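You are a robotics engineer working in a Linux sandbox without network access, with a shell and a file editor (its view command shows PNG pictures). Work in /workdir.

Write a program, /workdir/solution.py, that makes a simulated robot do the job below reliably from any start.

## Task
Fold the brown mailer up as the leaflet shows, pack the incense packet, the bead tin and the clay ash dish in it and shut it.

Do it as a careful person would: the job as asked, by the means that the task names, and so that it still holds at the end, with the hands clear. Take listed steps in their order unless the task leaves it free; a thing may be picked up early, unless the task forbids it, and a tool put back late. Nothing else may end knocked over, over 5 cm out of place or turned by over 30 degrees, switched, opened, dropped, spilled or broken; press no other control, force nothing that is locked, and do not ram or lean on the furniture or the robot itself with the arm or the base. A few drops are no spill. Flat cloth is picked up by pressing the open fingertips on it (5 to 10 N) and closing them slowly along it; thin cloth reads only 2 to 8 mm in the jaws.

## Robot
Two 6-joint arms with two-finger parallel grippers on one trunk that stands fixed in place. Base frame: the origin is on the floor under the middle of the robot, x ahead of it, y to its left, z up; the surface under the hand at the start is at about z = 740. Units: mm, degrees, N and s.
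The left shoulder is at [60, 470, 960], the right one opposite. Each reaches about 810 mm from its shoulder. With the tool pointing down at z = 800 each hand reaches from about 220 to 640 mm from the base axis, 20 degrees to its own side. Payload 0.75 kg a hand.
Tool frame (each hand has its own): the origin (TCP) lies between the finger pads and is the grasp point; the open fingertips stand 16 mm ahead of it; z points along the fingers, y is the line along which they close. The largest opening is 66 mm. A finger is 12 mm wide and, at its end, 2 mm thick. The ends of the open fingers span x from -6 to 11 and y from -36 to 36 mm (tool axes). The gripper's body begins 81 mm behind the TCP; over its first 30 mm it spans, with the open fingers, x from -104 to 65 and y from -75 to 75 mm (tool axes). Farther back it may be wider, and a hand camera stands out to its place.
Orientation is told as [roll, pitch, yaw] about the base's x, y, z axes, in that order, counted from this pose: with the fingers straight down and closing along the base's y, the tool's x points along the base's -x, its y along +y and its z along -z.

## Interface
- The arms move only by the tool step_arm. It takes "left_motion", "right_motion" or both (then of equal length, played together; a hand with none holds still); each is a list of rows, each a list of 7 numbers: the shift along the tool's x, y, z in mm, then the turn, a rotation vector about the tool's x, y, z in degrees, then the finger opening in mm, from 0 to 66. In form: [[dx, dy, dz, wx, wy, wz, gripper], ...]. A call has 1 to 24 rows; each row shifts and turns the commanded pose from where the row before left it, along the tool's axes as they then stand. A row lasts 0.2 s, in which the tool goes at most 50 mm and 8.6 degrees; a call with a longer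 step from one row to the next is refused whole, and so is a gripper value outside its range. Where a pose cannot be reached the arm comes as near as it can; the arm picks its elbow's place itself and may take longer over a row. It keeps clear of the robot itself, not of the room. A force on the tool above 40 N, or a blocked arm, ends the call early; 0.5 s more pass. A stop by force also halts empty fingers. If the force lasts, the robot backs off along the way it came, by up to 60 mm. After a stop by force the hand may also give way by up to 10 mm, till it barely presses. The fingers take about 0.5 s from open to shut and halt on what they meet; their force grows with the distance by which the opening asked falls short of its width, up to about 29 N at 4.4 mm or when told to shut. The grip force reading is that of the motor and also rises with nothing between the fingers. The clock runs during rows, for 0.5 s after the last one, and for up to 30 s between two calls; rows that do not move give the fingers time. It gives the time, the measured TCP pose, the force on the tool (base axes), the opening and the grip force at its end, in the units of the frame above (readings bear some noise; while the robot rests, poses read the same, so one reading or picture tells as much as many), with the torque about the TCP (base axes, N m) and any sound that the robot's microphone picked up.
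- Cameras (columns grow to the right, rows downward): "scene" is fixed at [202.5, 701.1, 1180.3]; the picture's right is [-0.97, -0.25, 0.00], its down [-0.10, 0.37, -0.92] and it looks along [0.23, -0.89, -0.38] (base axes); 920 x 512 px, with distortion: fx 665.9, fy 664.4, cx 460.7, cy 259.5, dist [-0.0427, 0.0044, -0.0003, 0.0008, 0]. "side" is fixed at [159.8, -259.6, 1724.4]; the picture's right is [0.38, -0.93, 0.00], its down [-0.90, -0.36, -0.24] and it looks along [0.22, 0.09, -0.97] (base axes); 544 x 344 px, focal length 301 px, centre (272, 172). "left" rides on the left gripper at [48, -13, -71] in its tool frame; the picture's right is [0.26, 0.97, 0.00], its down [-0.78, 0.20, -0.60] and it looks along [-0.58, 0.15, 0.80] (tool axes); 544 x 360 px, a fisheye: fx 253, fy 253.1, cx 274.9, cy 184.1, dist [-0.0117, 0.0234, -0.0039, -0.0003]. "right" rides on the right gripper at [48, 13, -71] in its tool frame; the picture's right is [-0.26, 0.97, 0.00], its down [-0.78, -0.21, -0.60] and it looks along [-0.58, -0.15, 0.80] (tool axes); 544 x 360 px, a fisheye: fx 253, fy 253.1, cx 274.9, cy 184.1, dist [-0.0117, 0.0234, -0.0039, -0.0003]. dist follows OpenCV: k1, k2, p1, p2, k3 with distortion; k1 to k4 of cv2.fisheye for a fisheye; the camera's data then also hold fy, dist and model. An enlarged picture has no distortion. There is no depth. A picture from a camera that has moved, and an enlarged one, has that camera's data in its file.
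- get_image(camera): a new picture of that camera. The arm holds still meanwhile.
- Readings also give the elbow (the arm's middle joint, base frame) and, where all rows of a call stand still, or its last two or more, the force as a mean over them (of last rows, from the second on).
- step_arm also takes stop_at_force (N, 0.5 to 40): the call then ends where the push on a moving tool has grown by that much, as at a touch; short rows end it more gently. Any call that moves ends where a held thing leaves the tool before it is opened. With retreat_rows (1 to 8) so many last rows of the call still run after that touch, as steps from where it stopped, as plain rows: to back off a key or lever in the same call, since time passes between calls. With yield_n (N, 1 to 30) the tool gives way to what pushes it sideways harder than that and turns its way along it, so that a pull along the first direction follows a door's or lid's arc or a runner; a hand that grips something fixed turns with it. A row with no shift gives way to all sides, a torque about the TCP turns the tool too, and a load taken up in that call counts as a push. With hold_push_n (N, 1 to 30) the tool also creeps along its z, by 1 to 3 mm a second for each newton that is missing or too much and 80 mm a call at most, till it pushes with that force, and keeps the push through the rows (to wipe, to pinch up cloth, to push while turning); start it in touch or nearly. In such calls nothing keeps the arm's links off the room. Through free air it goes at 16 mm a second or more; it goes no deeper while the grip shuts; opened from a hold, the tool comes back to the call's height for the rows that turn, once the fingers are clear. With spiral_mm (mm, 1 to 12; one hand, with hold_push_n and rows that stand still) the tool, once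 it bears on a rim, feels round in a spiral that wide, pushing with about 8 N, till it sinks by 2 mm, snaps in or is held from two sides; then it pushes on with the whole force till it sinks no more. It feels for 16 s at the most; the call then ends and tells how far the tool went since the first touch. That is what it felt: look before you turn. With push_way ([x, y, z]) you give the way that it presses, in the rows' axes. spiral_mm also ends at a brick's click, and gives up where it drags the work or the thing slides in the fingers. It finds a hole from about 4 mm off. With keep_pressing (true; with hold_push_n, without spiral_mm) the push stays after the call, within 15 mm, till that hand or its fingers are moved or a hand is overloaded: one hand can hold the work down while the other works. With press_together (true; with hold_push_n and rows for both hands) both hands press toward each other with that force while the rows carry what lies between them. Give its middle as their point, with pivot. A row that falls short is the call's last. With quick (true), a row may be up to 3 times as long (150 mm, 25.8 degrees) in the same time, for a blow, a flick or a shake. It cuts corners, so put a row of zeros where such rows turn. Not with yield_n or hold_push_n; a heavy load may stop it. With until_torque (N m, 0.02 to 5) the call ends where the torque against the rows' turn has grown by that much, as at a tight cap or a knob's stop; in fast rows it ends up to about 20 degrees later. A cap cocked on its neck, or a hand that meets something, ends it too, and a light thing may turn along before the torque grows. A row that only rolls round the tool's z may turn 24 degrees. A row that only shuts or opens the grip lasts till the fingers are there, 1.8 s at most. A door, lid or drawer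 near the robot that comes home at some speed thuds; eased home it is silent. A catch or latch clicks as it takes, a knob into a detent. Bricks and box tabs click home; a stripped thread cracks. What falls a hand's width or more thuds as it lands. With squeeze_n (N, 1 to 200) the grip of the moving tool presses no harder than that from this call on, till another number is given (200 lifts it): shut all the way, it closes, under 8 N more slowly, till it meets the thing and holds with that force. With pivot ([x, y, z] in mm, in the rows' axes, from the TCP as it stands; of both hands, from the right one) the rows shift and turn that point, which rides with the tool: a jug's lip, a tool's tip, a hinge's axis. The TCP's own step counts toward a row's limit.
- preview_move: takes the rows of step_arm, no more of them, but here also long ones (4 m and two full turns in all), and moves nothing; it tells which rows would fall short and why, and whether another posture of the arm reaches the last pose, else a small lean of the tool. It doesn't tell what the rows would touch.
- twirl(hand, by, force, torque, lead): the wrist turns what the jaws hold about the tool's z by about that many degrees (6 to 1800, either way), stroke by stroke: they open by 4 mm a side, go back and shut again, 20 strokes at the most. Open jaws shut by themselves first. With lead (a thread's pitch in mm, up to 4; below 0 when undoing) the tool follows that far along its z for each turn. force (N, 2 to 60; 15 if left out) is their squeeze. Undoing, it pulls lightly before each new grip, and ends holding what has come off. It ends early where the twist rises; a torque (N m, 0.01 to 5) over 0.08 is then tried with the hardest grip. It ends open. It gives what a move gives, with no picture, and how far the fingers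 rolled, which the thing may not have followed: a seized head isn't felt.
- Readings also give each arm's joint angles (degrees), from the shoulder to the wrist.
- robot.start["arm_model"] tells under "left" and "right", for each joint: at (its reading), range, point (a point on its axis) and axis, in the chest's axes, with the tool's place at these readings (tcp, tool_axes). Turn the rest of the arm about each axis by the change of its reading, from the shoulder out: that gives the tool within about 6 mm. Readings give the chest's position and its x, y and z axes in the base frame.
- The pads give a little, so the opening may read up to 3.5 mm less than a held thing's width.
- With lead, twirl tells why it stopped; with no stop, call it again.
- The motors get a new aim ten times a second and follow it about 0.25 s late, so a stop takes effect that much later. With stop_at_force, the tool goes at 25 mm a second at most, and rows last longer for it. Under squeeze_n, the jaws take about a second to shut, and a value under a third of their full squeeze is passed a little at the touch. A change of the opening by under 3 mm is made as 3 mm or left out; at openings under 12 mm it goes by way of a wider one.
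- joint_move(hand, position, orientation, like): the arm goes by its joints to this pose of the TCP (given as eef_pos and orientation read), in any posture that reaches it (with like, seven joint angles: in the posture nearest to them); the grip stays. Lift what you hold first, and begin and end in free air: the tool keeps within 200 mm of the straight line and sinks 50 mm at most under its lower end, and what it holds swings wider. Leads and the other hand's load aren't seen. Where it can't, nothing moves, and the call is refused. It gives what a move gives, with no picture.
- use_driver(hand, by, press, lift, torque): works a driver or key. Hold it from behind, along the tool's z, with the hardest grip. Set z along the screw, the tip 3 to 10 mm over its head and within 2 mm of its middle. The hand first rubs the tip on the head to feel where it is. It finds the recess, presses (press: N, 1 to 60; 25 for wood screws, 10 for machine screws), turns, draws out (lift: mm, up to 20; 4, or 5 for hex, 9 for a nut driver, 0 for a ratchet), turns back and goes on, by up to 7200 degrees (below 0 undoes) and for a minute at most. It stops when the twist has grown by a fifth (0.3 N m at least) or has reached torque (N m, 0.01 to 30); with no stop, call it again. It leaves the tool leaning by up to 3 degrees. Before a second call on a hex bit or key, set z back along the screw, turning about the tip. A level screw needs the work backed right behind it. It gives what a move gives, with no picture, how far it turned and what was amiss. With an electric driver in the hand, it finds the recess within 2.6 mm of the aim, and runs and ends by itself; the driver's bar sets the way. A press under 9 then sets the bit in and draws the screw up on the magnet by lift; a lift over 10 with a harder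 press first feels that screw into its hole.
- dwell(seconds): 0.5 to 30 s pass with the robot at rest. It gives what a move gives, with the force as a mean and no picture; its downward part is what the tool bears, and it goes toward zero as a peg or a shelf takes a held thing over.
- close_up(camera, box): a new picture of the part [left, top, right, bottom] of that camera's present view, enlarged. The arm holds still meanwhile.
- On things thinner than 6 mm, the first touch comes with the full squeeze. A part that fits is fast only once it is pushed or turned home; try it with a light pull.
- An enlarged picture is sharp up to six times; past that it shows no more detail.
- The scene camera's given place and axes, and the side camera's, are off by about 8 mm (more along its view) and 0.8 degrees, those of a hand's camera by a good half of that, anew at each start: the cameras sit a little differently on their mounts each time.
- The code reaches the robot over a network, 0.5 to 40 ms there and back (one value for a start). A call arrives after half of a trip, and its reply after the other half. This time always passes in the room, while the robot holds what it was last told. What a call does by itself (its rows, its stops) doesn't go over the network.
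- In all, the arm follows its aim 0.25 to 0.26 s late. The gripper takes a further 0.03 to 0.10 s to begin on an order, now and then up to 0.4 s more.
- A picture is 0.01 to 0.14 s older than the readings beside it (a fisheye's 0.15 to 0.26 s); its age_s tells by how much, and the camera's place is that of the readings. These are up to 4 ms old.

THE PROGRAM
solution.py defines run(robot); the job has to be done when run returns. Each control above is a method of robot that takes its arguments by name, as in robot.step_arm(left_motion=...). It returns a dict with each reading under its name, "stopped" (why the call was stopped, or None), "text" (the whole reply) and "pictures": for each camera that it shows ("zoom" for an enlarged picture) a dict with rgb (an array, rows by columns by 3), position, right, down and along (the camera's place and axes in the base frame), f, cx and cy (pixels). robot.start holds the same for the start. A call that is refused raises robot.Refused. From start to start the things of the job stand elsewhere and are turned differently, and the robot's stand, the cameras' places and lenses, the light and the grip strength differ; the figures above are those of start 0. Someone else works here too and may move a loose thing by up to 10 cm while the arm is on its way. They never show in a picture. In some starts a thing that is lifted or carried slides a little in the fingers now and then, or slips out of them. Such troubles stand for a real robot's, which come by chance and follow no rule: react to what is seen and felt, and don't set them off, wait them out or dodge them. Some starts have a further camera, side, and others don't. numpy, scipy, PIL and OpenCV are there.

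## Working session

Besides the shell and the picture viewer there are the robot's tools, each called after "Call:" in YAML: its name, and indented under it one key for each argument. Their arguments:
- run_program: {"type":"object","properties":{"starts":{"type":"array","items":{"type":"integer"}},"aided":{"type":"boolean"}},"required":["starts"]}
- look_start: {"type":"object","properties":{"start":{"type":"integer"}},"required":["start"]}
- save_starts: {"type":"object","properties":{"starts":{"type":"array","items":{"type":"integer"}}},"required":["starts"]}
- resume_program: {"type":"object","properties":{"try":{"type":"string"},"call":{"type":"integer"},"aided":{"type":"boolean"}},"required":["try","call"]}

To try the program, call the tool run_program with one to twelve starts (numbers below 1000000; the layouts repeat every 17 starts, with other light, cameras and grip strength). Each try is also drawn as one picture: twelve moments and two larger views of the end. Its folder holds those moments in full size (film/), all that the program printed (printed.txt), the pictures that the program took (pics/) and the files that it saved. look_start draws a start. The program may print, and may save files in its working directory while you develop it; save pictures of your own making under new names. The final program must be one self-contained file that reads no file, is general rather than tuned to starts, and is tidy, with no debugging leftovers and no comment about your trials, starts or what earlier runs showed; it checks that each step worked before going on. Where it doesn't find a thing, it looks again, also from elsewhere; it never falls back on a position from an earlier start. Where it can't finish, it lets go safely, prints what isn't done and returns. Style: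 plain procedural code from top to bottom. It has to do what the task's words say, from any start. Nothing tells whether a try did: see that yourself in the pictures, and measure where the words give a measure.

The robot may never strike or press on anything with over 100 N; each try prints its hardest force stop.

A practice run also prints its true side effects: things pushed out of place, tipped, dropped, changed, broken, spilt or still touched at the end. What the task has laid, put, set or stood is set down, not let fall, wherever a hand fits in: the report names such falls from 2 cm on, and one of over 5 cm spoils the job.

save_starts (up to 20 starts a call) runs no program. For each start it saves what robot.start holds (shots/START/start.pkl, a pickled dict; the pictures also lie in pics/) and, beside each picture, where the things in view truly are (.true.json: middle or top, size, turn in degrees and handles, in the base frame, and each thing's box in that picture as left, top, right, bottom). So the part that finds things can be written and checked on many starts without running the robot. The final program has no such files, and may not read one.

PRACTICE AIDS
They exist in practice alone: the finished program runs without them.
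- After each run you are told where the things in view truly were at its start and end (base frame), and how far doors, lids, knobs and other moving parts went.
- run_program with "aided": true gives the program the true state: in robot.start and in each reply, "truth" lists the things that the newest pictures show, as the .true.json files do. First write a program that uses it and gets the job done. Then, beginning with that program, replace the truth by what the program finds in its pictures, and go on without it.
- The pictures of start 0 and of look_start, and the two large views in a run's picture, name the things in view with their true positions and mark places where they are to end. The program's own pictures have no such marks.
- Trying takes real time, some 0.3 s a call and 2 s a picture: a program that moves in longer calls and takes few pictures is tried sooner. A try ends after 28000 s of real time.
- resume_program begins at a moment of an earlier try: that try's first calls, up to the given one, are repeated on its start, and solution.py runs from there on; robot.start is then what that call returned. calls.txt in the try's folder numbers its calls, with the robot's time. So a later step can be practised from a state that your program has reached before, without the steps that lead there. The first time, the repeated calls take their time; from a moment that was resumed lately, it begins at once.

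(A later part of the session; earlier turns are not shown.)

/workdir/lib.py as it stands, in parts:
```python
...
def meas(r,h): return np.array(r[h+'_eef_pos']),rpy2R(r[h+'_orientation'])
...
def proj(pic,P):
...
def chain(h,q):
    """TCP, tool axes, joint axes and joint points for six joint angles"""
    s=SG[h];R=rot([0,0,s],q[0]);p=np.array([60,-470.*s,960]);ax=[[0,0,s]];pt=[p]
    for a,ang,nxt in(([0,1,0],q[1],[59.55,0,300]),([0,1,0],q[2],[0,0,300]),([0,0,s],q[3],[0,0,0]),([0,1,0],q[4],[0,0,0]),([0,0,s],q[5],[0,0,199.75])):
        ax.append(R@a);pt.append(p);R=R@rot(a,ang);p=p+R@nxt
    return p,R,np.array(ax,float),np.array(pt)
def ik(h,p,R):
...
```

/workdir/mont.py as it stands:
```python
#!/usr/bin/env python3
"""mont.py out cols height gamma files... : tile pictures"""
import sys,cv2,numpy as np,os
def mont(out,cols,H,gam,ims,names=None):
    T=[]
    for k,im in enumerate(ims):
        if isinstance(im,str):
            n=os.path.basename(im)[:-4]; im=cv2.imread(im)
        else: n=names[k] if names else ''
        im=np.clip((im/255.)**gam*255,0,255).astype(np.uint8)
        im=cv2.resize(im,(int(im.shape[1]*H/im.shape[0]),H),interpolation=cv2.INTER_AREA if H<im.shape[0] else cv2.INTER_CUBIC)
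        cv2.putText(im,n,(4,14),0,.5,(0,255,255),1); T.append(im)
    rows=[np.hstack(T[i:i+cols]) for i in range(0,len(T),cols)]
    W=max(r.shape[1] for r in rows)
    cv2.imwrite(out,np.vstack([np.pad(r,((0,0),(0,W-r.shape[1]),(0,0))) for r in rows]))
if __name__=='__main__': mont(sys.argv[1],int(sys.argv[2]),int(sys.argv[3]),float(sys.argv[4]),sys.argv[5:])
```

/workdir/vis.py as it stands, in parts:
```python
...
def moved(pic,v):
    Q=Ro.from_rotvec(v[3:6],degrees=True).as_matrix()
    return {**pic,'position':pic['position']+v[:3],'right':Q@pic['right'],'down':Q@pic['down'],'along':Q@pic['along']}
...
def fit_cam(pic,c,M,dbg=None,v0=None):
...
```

```bash
cd /workdir; cat > t4.py <<'E'
from vis import *
from mont import mont
from scipy.optimize import least_squares
res={}
np.set_printoptions(precision=2)
MASS=[(1,.8,[30,0,200]),(2,.4,[0,0,110]),(3,.25,[0,0,250]),(4,.12,[0,0,45]),(5,.6,[-8,0,100])]
def grav(h,q):
    p,R,ax,pt=chain(h,q);tau=np.zeros(6);w=pt[3];e=pt[2];s=pt[1]
    for j,m,x in((1,.8,s+(e-s)*.68),(2,.4,e+(w-e)*.4),(3,.25,e+(w-e)*.85),(5,.75,w+R@[-6,0,95])):
        for i in range(j+1): tau[i]+=ax[i]@np.cross((x-pt[i])/1000,[0,0,-9.81*m])
    return tau
out={}
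for s in (13,4,8):
    c,M,D=pickle.load(open(f'runs/009_start{s}/cal.pkl','rb'))
    for hh in('left','right'):
        L=[]
        for i,(h,r,pic) in enumerate(D):
            if h!=hh: continue
            o=fit_cam(pic,c,M);cam=moved(pic,o[0]);p,R=meas(r,h);q=ik(h,p,R)
            L.append(dict(q=q,qc=r['q'],dq=r['dq'],cam=cam['position'],Rc=np.c_[cam['right'],cam['down'],cam['along']],H=o[1],n=o[2],frac=o[4],tau=grav(h,q),mp=R.T@(pic['position']-p),mR=R.T@np.c_[pic['right'],pic['down'],pic['along']],v=o[0]))
        out[s,hh]=L;print(s,hh,np.round([l['frac'] for l in L],1))
pickle.dump(out,open('calfit.pkl','wb'))
E
python3 t4.py
cat > t6.py <<'E'
from lib import *
from scipy.optimize import least_squares
np.set_printoptions(precision=2)
out=pickle.load(open('calfit.pkl','rb'))
def err(h,l,dq,m):
    p,R=chain(h,l['q']+dq)[:2]
    cp=p+R@(l['mp']+m[:3]);cR=R@Ro.from_rotvec(m[3:],degrees=True).as_matrix()@l['mR']
    return np.r_[cp-l['cam'],Ro.from_matrix(cR@l['Rc'].T).as_rotvec(degrees=True)]
for (s,h),L in out.items():
    L=[l for l in L if l['frac']>.55]
    def f(x):
        return np.r_[np.concatenate([err(h,l,x[:6]+x[6:12]*l['tau'],x[12:18])/[1,1,1,.3,.3,.3] for l in L]),x[12:18]/[4,4,4,.5,.5,.5],x[:12]/10]
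    x=least_squares(f,np.zeros(18),loss='soft_l1').x
    E=np.array([err(h,l,x[:6]+x[6:12]*l['tau'],x[12:18]) for l in L])
    print(s,h,len(L),'off',x[:6],'comp',x[6:12],'mount',x[12:],'rms',E.std(0))
    for l in L: l['dj']=least_squares(lambda d:err(h,l,d,x[12:])/[1,1,1,.3,.3,.3],np.zeros(6)).x
    if s==13 and h=='left':
        for l in L[:16]: print(l['dj'],l['tau'],l['qc']-l['q'])
E
python3 t6.py
```

```text
13 left [0.6 0.6 0.6 0.7 0.6 0.6 0.6 0.6 0.6 0.6 0.6 0.6 0.6 0.6 0.6 0.6 0.6 0.5 0.6 0.6 0.6 0.6 0.7 0.6 0.6 0.6 0.6 0.6 0.6 0.6 0.6 0.6 0.6 0.6 0.7 0.6]
13 right [0.6 0.6 0.7 0.7 0.7 0.7 0.5 0.5 0.7 0.7 0.8 0.8 0.7 0.7 0.7 0.7 0.7 0.7 0.7 0.7 0.7 0.8 0.7 0.7 0.7 0.7 0.7 0.7 0.7 0.7 0.7 0.6 0.7 0.7 0.7 0.7]
4 left [0.7 0.6 0.6 0.6 0.6 0.6 0.6 0.6 0.7 0.7 0.6 0.6 0.6 0.6 0.6 0.7 0.6 0.6 0.7 0.7 0.7 0.7 0.6 0.6 0.7 0.7 0.6 0.6 0.7 0.7 0.7 0.6 0.7 0.7 0.6 0.6]
4 right [0.7 0.7 0.7 0.7 0.7 0.7 0.7 0.7 0.7 0.7 0.6 0.6 0.6 0.6 0.7 0.7 0.6 0.7 0.6 0.6 0.7 0.7 0.7 0.7 0.7 0.7 0.6 0.6 0.7 0.7 0.8 0.7 0.6 0.6 0.6 0.6]
8 left [0.6 0.6 0.6 0.6 0.6 0.6 0.6 0.6 0.6 0.6 0.6 0.6 0.6 0.5 0.6 0.6 0.5 0.5 0.6 0.6 0.6 0.6 0.6 0.6 0.6 0.6 0.5 0.5 0.6 0.6 0.6 0.6 0.6 0.5 0.6 0.6]
8 right [0.7 0.7 0.7 0.7 0.7 0.7 0.7 0.7 0.8 0.8 0.8 0.8 0.7 0.7 0.7 0.7 0.7 0.7 0.6 0.6 0.7 0.7 0.7 0.7 0.6 0.6 0.7 0.8 0.6 0.6 0.7 0.7 0.7 0.7 0.7 0.7]
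13 left 35 off [ 0.32  0.12 -0.36 -1.24 -0.08 -3.51] comp [ 0.   -0.04  0.17  0.09 -0.85  0.69] mount [-0.05  1.1  -2.83  0.15 -0.34 -0.  ] rms [0.62 1.06 0.56 0.24 0.2  0.14]
[ 0.35 -0.36  0.45 -1.26 -0.5  -3.32] [ 0.    7.88  3.27  0.17  0.18 -0.02] [-0.28  0.31 -0.96  0.39  0.34 -0.86]
[ 0.28 -0.57  0.81 -1.22 -0.87 -3.33] [ 0.    7.92  3.25  0.17  0.18 -0.02] [-0.11 -0.63 -0.56  0.53  0.19 -0.78]
[ 0.33 -0.16  0.18 -1.27 -0.17 -3.59] [0.   7.31 3.01 0.02 0.05 0.  ] [-0.39 -1.25  0.85  0.06 -0.2   0.15]
[ 0.31 -0.24  0.28 -1.24 -0.23 -3.64] [0.   7.24 3.03 0.02 0.05 0.  ] [-0.12  0.    0.2  -0.07 -0.33  0.27]
[ 0.33 -0.35  0.71 -1.3  -0.7  -3.61] [ 0.    6.64  3.07 -0.06  0.04  0.  ] [ 0.28 -0.9   0.37  0.08  0.2   0.48]
[ 0.31  0.01  0.05 -1.28 -0.08 -3.52] [ 0.    6.62  3.06 -0.06  0.04  0.  ] [-0.16 -0.74 -0.28 -0.27  0.76 -0.15]
[ 0.33 -0.44  0.64 -1.21 -0.48 -3.81] [ 0.    7.08  3.04 -0.1   0.   -0.  ] [ 0.13  0.08  0.2   0.37 -0.16  0.08]
[ 0.31 -0.07 -0.11 -1.22  0.29 -3.49] [ 0.    7.13  3.01 -0.1  -0.01 -0.  ] [ 0.32 -1.06  0.56  0.06 -0.16 -0.12]
[ 0.13 -0.1   0.09 -1.14 -0.14 -3.85] [ 0.    6.27  2.99 -0.01  0.06  0.  ] [-0.03 -0.58  0.07 -0.53 -0.02 -0.  ]
[ 0.27 -0.07 -0.03 -1.3   0.04 -3.56] [ 0.    6.23  2.95 -0.01  0.05  0.  ] [ 0.29 -0.58 -1.04 -0.17  0.63  0.36]
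[ 0.15  0.09 -0.02 -0.79  0.07 -4.04] [ 0.    6.09  2.94 -0.13  0.16  0.02] [-0.31 -0.9   0.69  0.03 -0.45  0.21]
[ 0.33 -0.09  0.51 -0.8  -0.68 -4.05] [ 0.    6.03  2.9  -0.13  0.15  0.02] [-0.42 -0.69 -0.63 -0.41  0.22  0.09]
[ 0.35  4.62 -9.45 -1.1   5.21 -2.66] [ 0.    8.92  3.29 -0.06 -0.01 -0.  ] [ 0.15 -1.6   3.06 -0.19 -1.55 -0.04]
[  0.51   6.45 -13.    -1.36   7.01  -2.25] [ 0.    8.91  3.29 -0.06 -0.01 -0.  ] [-0.02 -1.4   3.13  0.11 -1.81 -0.43]
[ 0.43  0.25 -0.73 -1.46  0.55 -3.  ] [ 0.    8.54  3.17 -0.45 -0.09  0.03] [-0.51 -1.69  1.29  0.37 -0.25 -0.63]
[ 0.56  0.19 -0.74 -1.71  0.43 -2.69] [ 0.    8.49  3.19 -0.45 -0.08  0.03] [-0.15  0.03  0.21  0.01 -0.04 -0.37]
13 right 34 off [ 1.5  -0.16  1.05 -3.04 -0.62  1.12] comp [-0.    0.04 -0.43  0.06  0.16  1.06] mount [-4.52 -1.39  6.14 -0.02  0.03  0.01] rms [0.6  0.82 0.6  0.18 0.14 0.09]
4 left 36 off [ 1.58  0.31  0.4  -3.27 -0.47  1.81] comp [-0.   -0.02 -0.32  0.34  0.32  0.62] mount [ 5.95  2.92 -8.4   0.36 -0.62 -0.05] rms [0.5  0.64 0.63 0.13 0.14 0.1 ]
4 right 36 off [-0.36  0.74 -0.13  0.    1.56  0.22] comp [-0.   -0.01 -0.3   0.19 -0.13  8.76] mount [-2.54  0.27  0.   -0.36 -0.46 -0.01] rms [0.42 0.58 0.55 0.16 0.12 0.11]
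8 left 30 off [-0.21 -1.12  1.4   1.12 -0.77  2.01] comp [ 0.    0.04 -0.15  0.15  0.32 -3.76] mount [-2.01  2.61 -1.03 -0.4   0.06 -0.02] rms [0.59 1.12 0.71 0.19 0.15 0.08]
8 right 36 off [-1.46 -1.36  0.85  4.22 -1.3  -0.58] comp [-0.    0.03  0.24  0.19 -0.59 -2.44] mount [ 3.45 -1.51  0.43  0.42 -0.31  0.02] rms [0.86 0.67 0.44 0.15 0.16 0.11]
```

```bash
cd /workdir; cat > t7.py <<'E'
from vis import *
from mont import mont
exec(open('t6.py').read().split('for (s,h),L')[0])
ims=[];keep={}
for (s,h),L in out.items():
    L=[l for l in L if l['frac']>.5]
    def f(x):
        return np.r_[np.concatenate([err(h,l,x[:6]+np.array([0,x[6],x[7],0,0,0])*l['tau'],x[8:14])/[1,1,1,.3,.3,.3] for l in L]),x[8:14]/[4,4,4,.5,.5,.5],x[:6]/10,x[6:8]/.2]
    x=least_squares(f,np.zeros(14),loss='soft_l1').x;m=x[8:]
    E=np.array([err(h,l,x[:6]+np.array([0,x[6],x[7],0,0,0])*l['tau'],m) for l in L])
    print(s,h,x,E.std(0),L[0]['mp'])
    c,M,D=pickle.load(open(f'runs/009_start{s}/cal.pkl','rb'))
    pics=[d[2] for d in D if d[0]==h];im=np.median([p['rgb'] for p in pics],0).astype(np.uint8)
    Rm=Ro.from_rotvec(m[3:],degrees=True).as_matrix()@L[0]['mR']
    cam={**pics[0],'position':L[0]['mp']+m[:3],'right':Rm[:,0],'down':Rm[:,1],'along':Rm[:,2],'rgb':im}
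    keep[s,h]=cam
    o=cv2.resize(im[70:250,130:420,::-1].copy(),None,fx=2.2,fy=2.2,interpolation=cv2.INTER_CUBIC)
    for q in proj(cam,[[a,b,16] for a in(-5,5) for b in(-33,33)]): cv2.circle(o,(int((q[0]-130+.5)*2.2),int((q[1]-70+.5)*2.2)),2,(0,0,255),-1)
    ims.append(o)
pickle.dump(keep,open('fingcams.pkl','wb'))
mont('a.png',3,396,.7,ims)
E
python3 t7.py
```

```text
13 left [ 0.32 -0.    0.16 -1.26 -0.05 -3.5  -0.02 -0.02 -0.1   1.07 -2.79  0.17 -0.37 -0.  ] [0.61 0.99 0.56 0.27 0.2  0.13] [ 47.75 -13.13 -70.8 ]
13 right [ 1.51 -0.    0.36 -3.06 -0.68  1.14  0.01 -0.18 -4.56 -1.53  6.1  -0.04  0.04  0.01] [0.65 0.79 0.58 0.18 0.14 0.09] [ 47.26  12.28 -71.23]
4 left [ 1.58  0.55 -0.27 -3.31 -0.48  1.82 -0.05 -0.11  5.94  2.94 -8.58  0.34 -0.6  -0.05] [0.52 0.64 0.64 0.13 0.15 0.11] [ 48.17 -12.36 -71.13]
4 right [-0.34  0.8  -0.43 -0.06  1.52  0.29 -0.02 -0.19 -2.52  0.24 -0.15 -0.38 -0.46 -0.01] [0.44 0.57 0.55 0.16 0.14 0.13] [ 47.56  13.43 -70.37]
8 left [-0.24 -1.16  1.36  1.19 -0.82  1.89  0.05 -0.12 -2.1   2.47 -1.7  -0.46  0.08 -0.01] [0.58 1.2  0.79 0.22 0.16 0.11] [ 48.53 -12.57 -70.5 ]
8 right [-1.47 -1.54  1.26  4.2  -1.31 -0.59  0.05  0.1   3.5  -1.52  0.59  0.43 -0.3   0.02] [0.9  0.68 0.44 0.15 0.15 0.1 ] [ 47.76  13.36 -70.48]
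```

View /workdir/a.png

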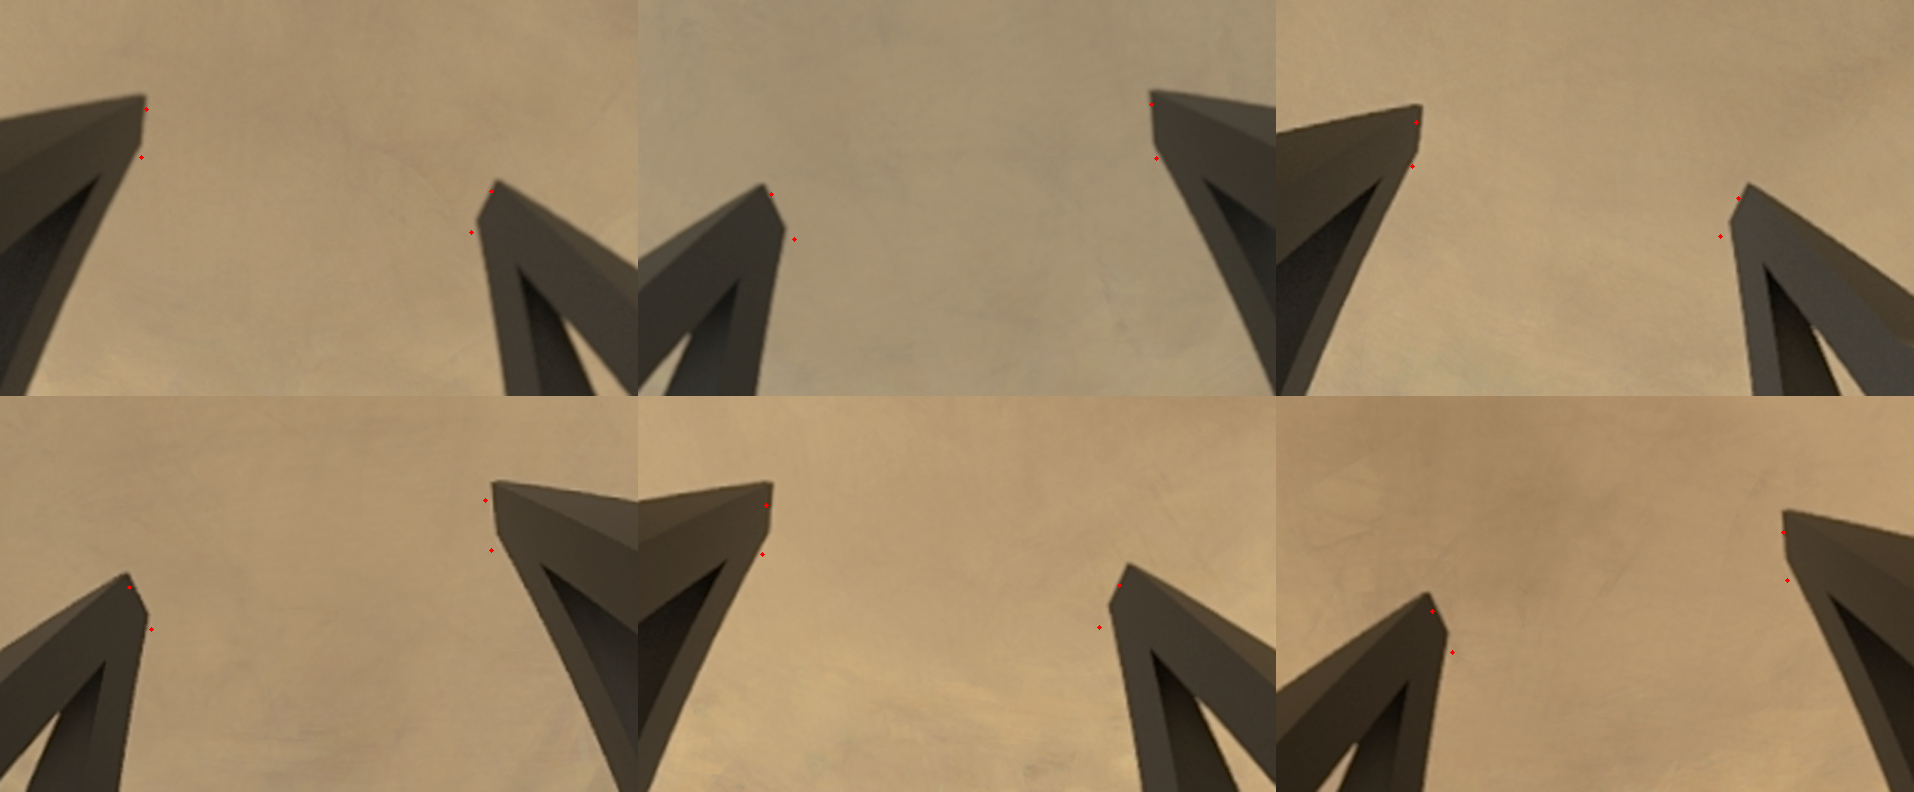

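```bash
cd /workdir; cat > t8.py <<'E'
from lib import *
np.set_printoptions(precision=2)
out=pickle.load(open('calfit.pkl','rb'))
for (s,h),L in out.items():
    L=[l for l in L if l['dq'] is not None and l['q'][2]>45]
    E=np.array([l['qc']-l['q'] for l in L]);S=-np.sign([l['dq'] for l in L]);T=np.array([l['tau'] for l in L])
    o=[]
    for j in range(6):
        A=np.c_[np.ones(len(L)),S[:,j]];x=np.linalg.lstsq(A,E[:,j],rcond=None)[0];o.append([*x,(E[:,j]-A@x).std()])
    o=np.array(o);print(s,h,'bias',o[:,0],'play',o[:,1],'res',o[:,2])
for key in((13,'left'),(8,'right')):
  L=[l for l in out[key] if l['dq'] is not None]
  for j in (1,2):
    print(sorted((int(-np.sign(l['dq'][j])),round(float(l['tau'][j]),1),round(float((l['qc']-l['q'])[j]),2)) for l in L))
E
python3 t8.py
```

```text
13 left bias [-0.04 -0.22 -0.23 -0.07  0.12  0.16] play [0.13 0.58 0.29 0.08 0.13 0.29] res [0.16 0.21 0.4  0.2  0.3  0.29]
13 right bias [ 0.09 -0.65  0.08  0.35 -0.22 -0.09] play [ 0.13  0.42  0.38 -0.02  0.13  0.29] res [0.15 0.35 0.73 0.15 0.44 0.25]
4 left bias [-0.07 -0.41  0.17 -0.01 -0.19 -0.06] play [0.09 0.73 0.47 0.17 0.16 0.4 ] res [0.11 0.18 0.23 0.28 0.22 0.29]
4 right bias [ 0.01 -0.43  0.17  0.26 -0.14 -0.18] play [0.12 0.66 0.48 0.05 0.13 0.3 ] res [0.11 0.18 0.18 0.25 0.22 0.19]
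8 left bias [ 0.06 -0.35  0.21 -0.1  -0.42 -0.04] play [0.05 0.69 0.34 0.26 0.18 0.46] res [0.17 0.31 0.57 0.27 0.4  0.31]
8 right bias [-0.   -0.77  0.44  0.47 -0.41 -0.31] play [0.15 0.71 0.4  0.2  0.13 0.24] res [0.12 0.3  0.36 0.22 0.25 0.33]
[(-1, 5.8, -0.57), (-1, 6.0, -0.69), (-1, 6.2, -0.58), (-1, 6.5, -0.87), (-1, 6.6, -0.74), (-1, 6.7, -0.8), (-1, 6.9, -0.95), (-1, 7.1, -1.06), (-1, 7.5, -1.13), (-1, 7.6, -0.77), (-1, 7.9, -0.63), (1, 6.8, 0.71), (1, 7.0, 0.43), (1, 7.1, 0.44), (1, 7.1, 0.58), (1, 7.2, 0.0), (1, 8.5, 0.03), (1, 8.9, -1.4)]
[(-1, 2.5, -0.33), (-1, 2.6, -0.1), (-1, 2.8, -0.35), (-1, 2.9, -0.63), (-1, 3.0, -1.04), (-1, 3.0, -1.02), (-1, 3.0, -0.95), (-1, 3.0, -0.24), (-1, 3.0, 0.2), (-1, 3.1, -0.73), (-1, 3.3, 3.13), (1, 3.0, 0.38), (1, 3.0, 0.56), (1, 3.1, -0.28), (1, 3.1, 0.39), (1, 3.2, 0.21), (1, 3.3, -0.56), (1, 3.3, -0.34)]
[(-1, 5.4, -0.94), (-1, 5.8, -1.08), (-1, 6.4, -1.23), (-1, 6.5, -1.05), (-1, 7.1, -1.57), (-1, 7.5, -1.95), (-1, 7.5, -1.26), (-1, 7.7, -1.84), (-1, 7.7, -1.77), (-1, 8.3, -1.75), (-1, 8.4, -1.79), (1, 6.5, 0.22), (1, 6.9, 0.13), (1, 7.3, -0.1), (1, 7.4, -0.21), (1, 7.5, 0.02), (1, 7.9, -0.02), (1, 8.2, -0.46)]
[(-1, 2.5, -0.44), (-1, 3.0, -0.1), (-1, 3.1, 0.04), (-1, 3.1, 0.07), (-1, 3.1, 0.21), (-1, 3.2, -0.01), (-1, 3.2, 0.22), (-1, 3.3, 0.36), (1, 2.4, 0.78), (1, 2.8, 0.6), (1, 2.9, 0.78), (1, 2.9, 0.99), (1, 3.0, 0.58), (1, 3.1, 0.23), (1, 3.1, 0.56), (1, 3.1, 0.68), (1, 3.1, 1.28), (1, 3.2, 1.86)]
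```

```bash
cd /workdir && ls && cat lib.py && cat vis.py
```

```text
__pycache__
a.png
b.png
blank_raw.png
calfit.pkl
fingcams.pkl
geo.py
lib.py
m_scene.png
m_side.png
mont.py
pics
runs
shots
solution.py
start0
t1.py
t2.py
t3.py
t4.py
t5.py
t6.py
t7.py
t8.py
vis.py
import numpy as np, cv2, json, pickle, time
from scipy.spatial.transform import Rotation as Ro
np.set_printoptions(precision=1,suppress=True,linewidth=200)
R0=np.diag([-1.,1,-1])
def rpy2R(o): return Ro.from_euler('xyz',o,degrees=True).as_matrix()@R0
def R2rpy(R): return Ro.from_matrix(R@R0.T).as_euler('xyz',degrees=True)
def sv(n,r,c='zoom'):
    p=r['pictures'][c]
    cv2.imwrite(n+'.png',p['rgb'][:,:,::-1])
def meas(r,h): return np.array(r[h+'_eef_pos']),rpy2R(r[h+'_orientation'])
def rows_to(p,R,p2,R2,g,n=None,v=40,w=8):
    rv=Ro.from_matrix(R.T@R2).as_rotvec(degrees=True)
    if n is None: n=max(1,int(np.ceil(max(np.linalg.norm(p2-p)/v,np.linalg.norm(rv)/w))))
    out=[];Rk=R
    for k in range(n):
        out.append([*map(float,Rk.T@(p2-p)/n),*map(float,rv/n),g]); Rk=Rk@Ro.from_rotvec(rv/n,degrees=True).as_matrix()
    return out
def proj(pic,P):
    P=np.atleast_2d(np.asarray(P,float))-pic['position']
    x,y,z=P@pic['right'],P@pic['down'],P@pic['along']
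    m=pic.get('model')
    if m=='fisheye':
        k=pic['dist'];r=np.hypot(x,y)+1e-9;t=np.arctan2(r,z);t2=t*t
        s=t*(1+t2*(k[0]+t2*(k[1]+t2*(k[2]+t2*k[3]))))/r;u,v=x*s,y*s
    else:
        u,v=x/z,y/z
        if m=='radial':
            k=pic['dist'];r2=u*u+v*v;s=1+r2*(k[0]+r2*(k[1]+r2*k[4]))
            u,v=u*s+2*k[2]*u*v+k[3]*(r2+2*u*u),v*s+k[2]*(r2+2*v*v)+2*k[3]*u*v
    return np.c_[pic['f']*u+pic['cx'],pic.get('fy',pic['f'])*v+pic['cy']]
def zoom(robot,cam,P,rad,name=None):
    pic=robot.start['pictures'][cam]
    c=proj(pic,P)[0]; s=pic['f']*rad/((np.array(P)-pic['position'])@pic['along'])
    H,W=pic['rgb'].shape[:2]
    box=[max(0,c[0]-s*W/H),max(0,c[1]-s),min(W,c[0]+s*W/H),min(H,c[1]+s)]
    r=robot.close_up(camera=cam,box=[int(b) for b in box])
    if name: sv(name,r); pickle.dump(r,open(name+'.pkl','wb'))
    return r
def unit(v): v=np.array(v,float); return v/np.linalg.norm(v)
def ori(z,y):
    z=unit(z);y=np.array(y,float);y=unit(y-z*(y@z));return np.c_[np.cross(y,z),y,z]
def Rz(a): return Ro.from_euler('z',a,degrees=True).as_matrix()
sin=lambda a:np.sin(np.radians(a)); cos=lambda a:np.cos(np.radians(a))
class X:
    """experiment helper: poses of the fingertip in the mailer frame"""
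    def __init__(s,robot,C=None):
        s.robot=robot;s.r=robot.start
        s.C={h:meas(s.r,h) for h in('left','right')}
        s.g={h:s.r[h+'_opening'] for h in s.C}
        s.frame(s.r); s.n=0
    def frame(s,r):
        m=[t for t in r['truth'] if t['name']=='brown mailer'][0]
        s.M=Rz(m['yaw']);s.c=np.array([*m['centre'][:2],740.])
    def rows(s,h,way,v=40,w=8):
        rows=[];p,R=s.C[h]
        for tip,Rm,g in way:
            R2=s.M@Rm;p2=s.c+s.M@np.array(tip,float)-16*R2[:,2]
            rows+=rows_to(p,R,p2,R2,g,v=v,w=w);p,R=p2,R2;s.g[h]=g
        s.C[h]=(p,R);return rows
    def go(s,h,way,v=40,w=8,pr=True,**k):
        p0,R0_=s.C[h];rows=s.rows(h,way,v,w)
        for i in range(0,len(rows),24):
            s.r=s.robot.step_arm(**{h+'_motion':rows[i:i+24]},**k)
            if s.r['stopped']:
                if 'commanded pose is now' in s.r['stopped']: s.C[h]=meas(s.r,h)
                if 'lies on the row' in s.r['stopped']:
                    u=unit(s.C[h][0]-p0);s.C[h]=(p0+u*(u@(meas(s.r,h)[0]-p0)),s.C[h][1])
                break
        if pr: s.show(h)
    def tip(s,h):
        p,R=meas(s.r,h);return s.M.T@(p+16*R[:,2]-s.c)
    def show(s,h):
        p,R=s.C[h];r=s.r
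        print(h[0],'cmd',s.M.T@(p+16*R[:,2]-s.c),'at',s.tip(h),'F',s.M.T@r[h+'_wrist_force'],'rot %.1f'%np.degrees(Ro.from_matrix(meas(r,h)[1].T@R).magnitude()),r[h+'_opening'],r['stopped'] or '',[l for l in r['text'].split('\n') if 'sound' in l or 'click' in l] or '')
    def look(s,P,rad,cam='scene',name=None):
        s.n+=1;name=name or 'v%02d'%s.n
        r=zoom(s.robot,cam,s.c+s.M@np.array(P,float),rad,name);print(name,end=' ');s.ang(r);return r
    def ang(s,r):
        T=r.get('truth',[])
        print({t['name'][13:]:t['now'] for t in T if 'now' in t and abs(t['now'])>.4},[(t['centre'],t['yaw'],t['tilt']) for t in T if t['name']=='brown mailer'])

def fw(tip,R,g,side,cmd=None):
    """waypoint that puts one finger's tip at tip"""
    return (np.array(tip,float)-R[:,1]*side*g/2,R,g if cmd is None else cmd)
def rot(axis,deg): return Ro.from_rotvec(np.asarray(axis,float)*np.radians(deg)).as_matrix()
def fk(model,q,full=False):
    R=np.eye(3);t=np.zeros(3);ax=[];pt=[]
    for i in (0,1,3,4,5,6):
        a=unit(model['axis'][i]);p=np.array(model['point'][i])+[0,0,960]
        ax.append(R@a);pt.append(R@p+t)
        Q=rot(a,q[i]-model['at'][i]);t=t+R@(p-Q@p);R=R@Q
    P=R@(np.array(model['tcp'])+[0,0,960])+t;T=R@np.array(model['tool_axes']).T
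    return (P,T,np.array(ax),np.array(pt)) if full else (P,T)
SG={'left':-1,'right':1}
def chain(h,q):
    """TCP, tool axes, joint axes and joint points for six joint angles"""
    s=SG[h];R=rot([0,0,s],q[0]);p=np.array([60,-470.*s,960]);ax=[[0,0,s]];pt=[p]
    for a,ang,nxt in(([0,1,0],q[1],[59.55,0,300]),([0,1,0],q[2],[0,0,300]),([0,0,s],q[3],[0,0,0]),([0,1,0],q[4],[0,0,0]),([0,0,s],q[5],[0,0,199.75])):
        ax.append(R@a);pt.append(p);R=R@rot(a,ang);p=p+R@nxt
    return p,R,np.array(ax,float),np.array(pt)
def ik(h,p,R):
    s=SG[h];w=p-199.75*R[:,2]-[60,-470.*s,960]
    a=np.degrees(np.arctan2(w[1],w[0]));r=np.hypot(w[0],w[1]);d=np.linalg.norm(w);L=np.hypot(59.55,300);off=np.degrees(np.arctan2(59.55,300))
    c=(d*d-L*L-300**2)/(2*L*300)
    if abs(c)>=1: return None
    e=np.degrees(np.arccos(c));q1=np.degrees(np.arctan2(r,w[2])-np.arctan2(300*sin(e),L+300*cos(e)))-off;q2=e+off
    W=(Rz(a)@rot([0,1,0],q1+q2)).T@R
    q4=np.degrees(np.arccos(W[2,2]));q3=np.degrees(np.arctan2(W[1,2],W[0,2]));q5=np.degrees(np.arctan2(W[2,1],-W[2,0]))
    return np.array([s*a,q1,q2,s*q3,q4,s*q5])
def ok(q): return q is not None and -100<q[1]<66 and 25<q[2]<174 and abs(q[3])<130 and 15<q[4]<120 and abs(q[5])<168
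def j6(r,h): return np.delete(r[h+'_joint angles'],2)
def joint_path(h,C,p,R):
    q0=ik(h,*C);q1=ik(h,p,R)
    for n in range(1,60):
        W=[C]+[chain(h,q0+(q1-q0)*k/n)[:2] for k in range(1,n)]+[(p,R)]
        if all(np.linalg.norm(a[0]-b[0])<45 and np.degrees(Ro.from_matrix(a[1].T@b[1]).magnitude())<8 for a,b in zip(W,W[1:])) and np.abs(q1-q0).max()/n<12: return W[1:]
from lib import *
TH=2.9
HALF=[(0,-106),(5,-107),(9,-110.5),(11,-116.9),(90.5,-116.9),(90.5,-115.3),(114.6,-113.1),(139.5,-99.4),(139.5,-60),(135.3,-56.2),None,(139,-55.3),(157,-55.3),(157,-51.3),(223.4,-48.4),(223.4,-40),None,(223.4,-17),(223.4,17),None,(223.4,40),(223.4,48.4),(157,51.3),(157,55.3),(139,55.3),None,(135.3,56.2),(139.5,60),(139.5,99.4),(114.6,113.1),(98,114.6),None,(101.6,125.4),(109.4,130.7),(120.3,142.6),(128.2,152.3),(135.9,163.2),(135.9,195.3),(82.8,214.1),(82.8,221),None,(77.5,223),(77.5,256),(75.5,265),(71,272),(64,276.4),(55.5,277.8),(0,277.8)]
CREASES=[((0,-54),(88,-54)),((0,54),(88,54)),((0,117),(80,117)),((0,220.5),(76,220.5)),((93.2,-14),(93.2,14)),((93.2,42),(93.2,50)),((93.2,-50),(93.2,-42)),((160,-48),(160,48)),((86.6,19),(86.6,37)),((86.6,-37),(86.6,-19)),((90,-112),(90,-60)),((90,60),(90,112)),((82,124),(82,210))]
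def flat_samples(step=4.):
    P=[];N=[];K=[]
    for kind,segs in((0,[(a,b) for a,b in zip(HALF,HALF[1:]) if a and b]),(1,CREASES)):
        for a,b in segs:
            a=np.array(a,float);d=np.array(b)-a;L=np.linalg.norm(d);n=int(round(L/step))
            for k in range(n):
                for s in(1,-1):
                    p=a+d*(k+.5)/n;P.append([s*p[0],p[1],TH]);N.append([s*d[1]/L,-d[0]/L,0]);K.append(kind)
    return np.array(P),np.array(N),np.array(K)
def features(pic):
    L=np.log(cv2.GaussianBlur(pic['rgb'].astype(np.float32),(0,0),.7)+3)
    F=2.5*L[...,1]-L[...,2]-1.5*L[...,0]
    Y=L[...,1];warm=L[...,0]-L[...,2]
    lit=np.percentile(Y,80)
    good=((warm>.3)&(Y>lit-1.0)).astype(np.uint8)
    good=cv2.morphologyEx(good,cv2.MORPH_CLOSE,np.ones((5,5),np.uint8))
    good=cv2.erode(good,np.ones((5,5),np.uint8),borderValue=0)
    return F,Y,good.astype(np.float32)
def samp(im,q):
    sh=q.shape[:-1];q=q.reshape(-1,2).astype(np.float32);n=len(q)
    q=np.pad(q,((0,-n%1024),(0,0))).reshape(-1,1024,2)
    return cv2.remap(im,q[...,0],q[...,1],cv2.INTER_LINEAR).ravel()[:n].reshape(sh)
def moved(pic,v):
    Q=Ro.from_rotvec(v[3:6],degrees=True).as_matrix()
    return {**pic,'position':pic['position']+v[:3],'right':Q@pic['right'],'down':Q@pic['down'],'along':Q@pic['along']}
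from scipy.ndimage import gaussian_filter1d as g1

def fit_cam(pic,c,M,dbg=None,v0=None):
    F,Y,good=features(pic)
    P,N,K=flat_samples();wide=np.where(np.abs(np.abs(P[:,0])-160)<.1,4.5,2.4)*(K==1);P=P@M.T+c;N=N@M.T
    face=(K==0)&(np.sum(N*(pic['position']-P),1)>0);P[face,2]-=TH
    T=np.cross(N,[0,0,1])
    def frame(v):
        cam=moved(pic,v);q=proj(cam,P);t=proj(cam,P+T)-q;t/=np.linalg.norm(t,axis=1)[:,None];n=np.c_[-t[:,1],t[:,0]]
        o=np.sum(n*(proj(cam,P+N)-q),1);return q,t,n*np.sign(o)[:,None],np.abs(o)
    B=cv2.GaussianBlur(F*good,(0,0),3)/(cv2.GaussianBlur(good,(0,0),3)+1e-3)
    gx=np.clip(cv2.Sobel(B,-1,1,0)/8,-.01,.01)*good;gy=np.clip(cv2.Sobel(B,-1,0,1)/8,-.01,.01)*good
    q,t,n,o=frame(np.zeros(6));m=K==0;cand=[]
    rng=np.random.default_rng(0)
    def score(v):
        q=proj(moved(pic,v),P[m]);return np.sum(samp(gx,q)*n[m,0]+samp(gy,q)*n[m,1])
    V=rng.normal(size=(400,6))*[8,8,6,3,3,3]
    for sp in(.4,.25,.15,.1,.05):
        S=np.array([score(v) for v in V]);top=V[np.argsort(-S)[:12]]
        V=np.r_[top,np.repeat(top,14,0)+rng.normal(size=(168,6))*[8,8,6,3,3,3]*sp]
    v=top[0]
    for reach in(10,8,6,5,4,3,2.5,2.5):
        q,t,n,o=frame(v);u=np.arange(-30,30.1,.5)
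        G=q[:,None,None]+u[None,:,None,None]*n[:,None,None]+np.arange(-3,4,1.5)[None,None,:,None]*t[:,None,None]
        okk=samp(good,G).min(2)>.9
        R=g1(samp(F,G).mean(2),3.5,order=1)*2/.010
        y=samp(Y,G).mean(2);sg=np.round(np.clip(wide*o*2,2,14))
        for s_ in np.unique(sg[K==1]):
            k=(K==1)&(sg==s_);R[k]=g1(y[k],s_,order=2)*s_**2/.018
        okk=cv2.erode(okk.astype(np.uint8),np.ones((1,13),np.uint8))>0
        R=np.where(okk&(np.abs(u)<=reach+1),R,0)
        pk=np.where((R>=np.roll(R,1,1))&(R>=np.roll(R,-1,1)),R,0)
        i=np.argmax(np.minimum(pk,2)*np.exp(-.5*(u/reach)**2),1);ii=np.arange(len(P))
        i=np.clip(i,1,len(u)-2);a,b,cc=R[ii,i-1],R[ii,i],R[ii,i+1]
        d=u[i]+.5*np.clip((cc-a)/np.maximum(2*(2*b-a-cc),1e-6),-1,1)
        w=np.clip((b-.3)/.5,0,1)*(a>0)*(cc>0)
        J=np.stack([np.sum((proj(moved(pic,v+e*.01),P)-q)*n,1)*100 for e in np.eye(6)],1)
        dv=np.zeros(6);pr=np.diag(1/np.array([15,15,15,6,6,6.])**2)
        for _ in range(6):
            r=d-J@dv;W=w/(1+(r/max(1.5,reach/2.5))**2)**2
            H=J.T@(J*W[:,None])+pr;dv=np.linalg.solve(H,J.T@(W*d)-pr@v)
        v=v+dv
    if dbg is not None:
        im=pic['rgb'][:,:,::-1].copy();im=cv2.resize(im,None,fx=2,fy=2)
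        for p,ww in zip(proj(moved(pic,v),P),W):
            if np.abs(p).max()<3000: cv2.circle(im,(int(p[0]*2+.5),int(p[1]*2+.5)),2,(0,255,0) if ww>.3 else (255,0,0),-1)
        dbg.append(im)
    return v,H,W.sum(),np.sqrt(np.sum(W*r*r)/W.sum()),W.sum()/max(1,(okk[:,60]).sum())
```

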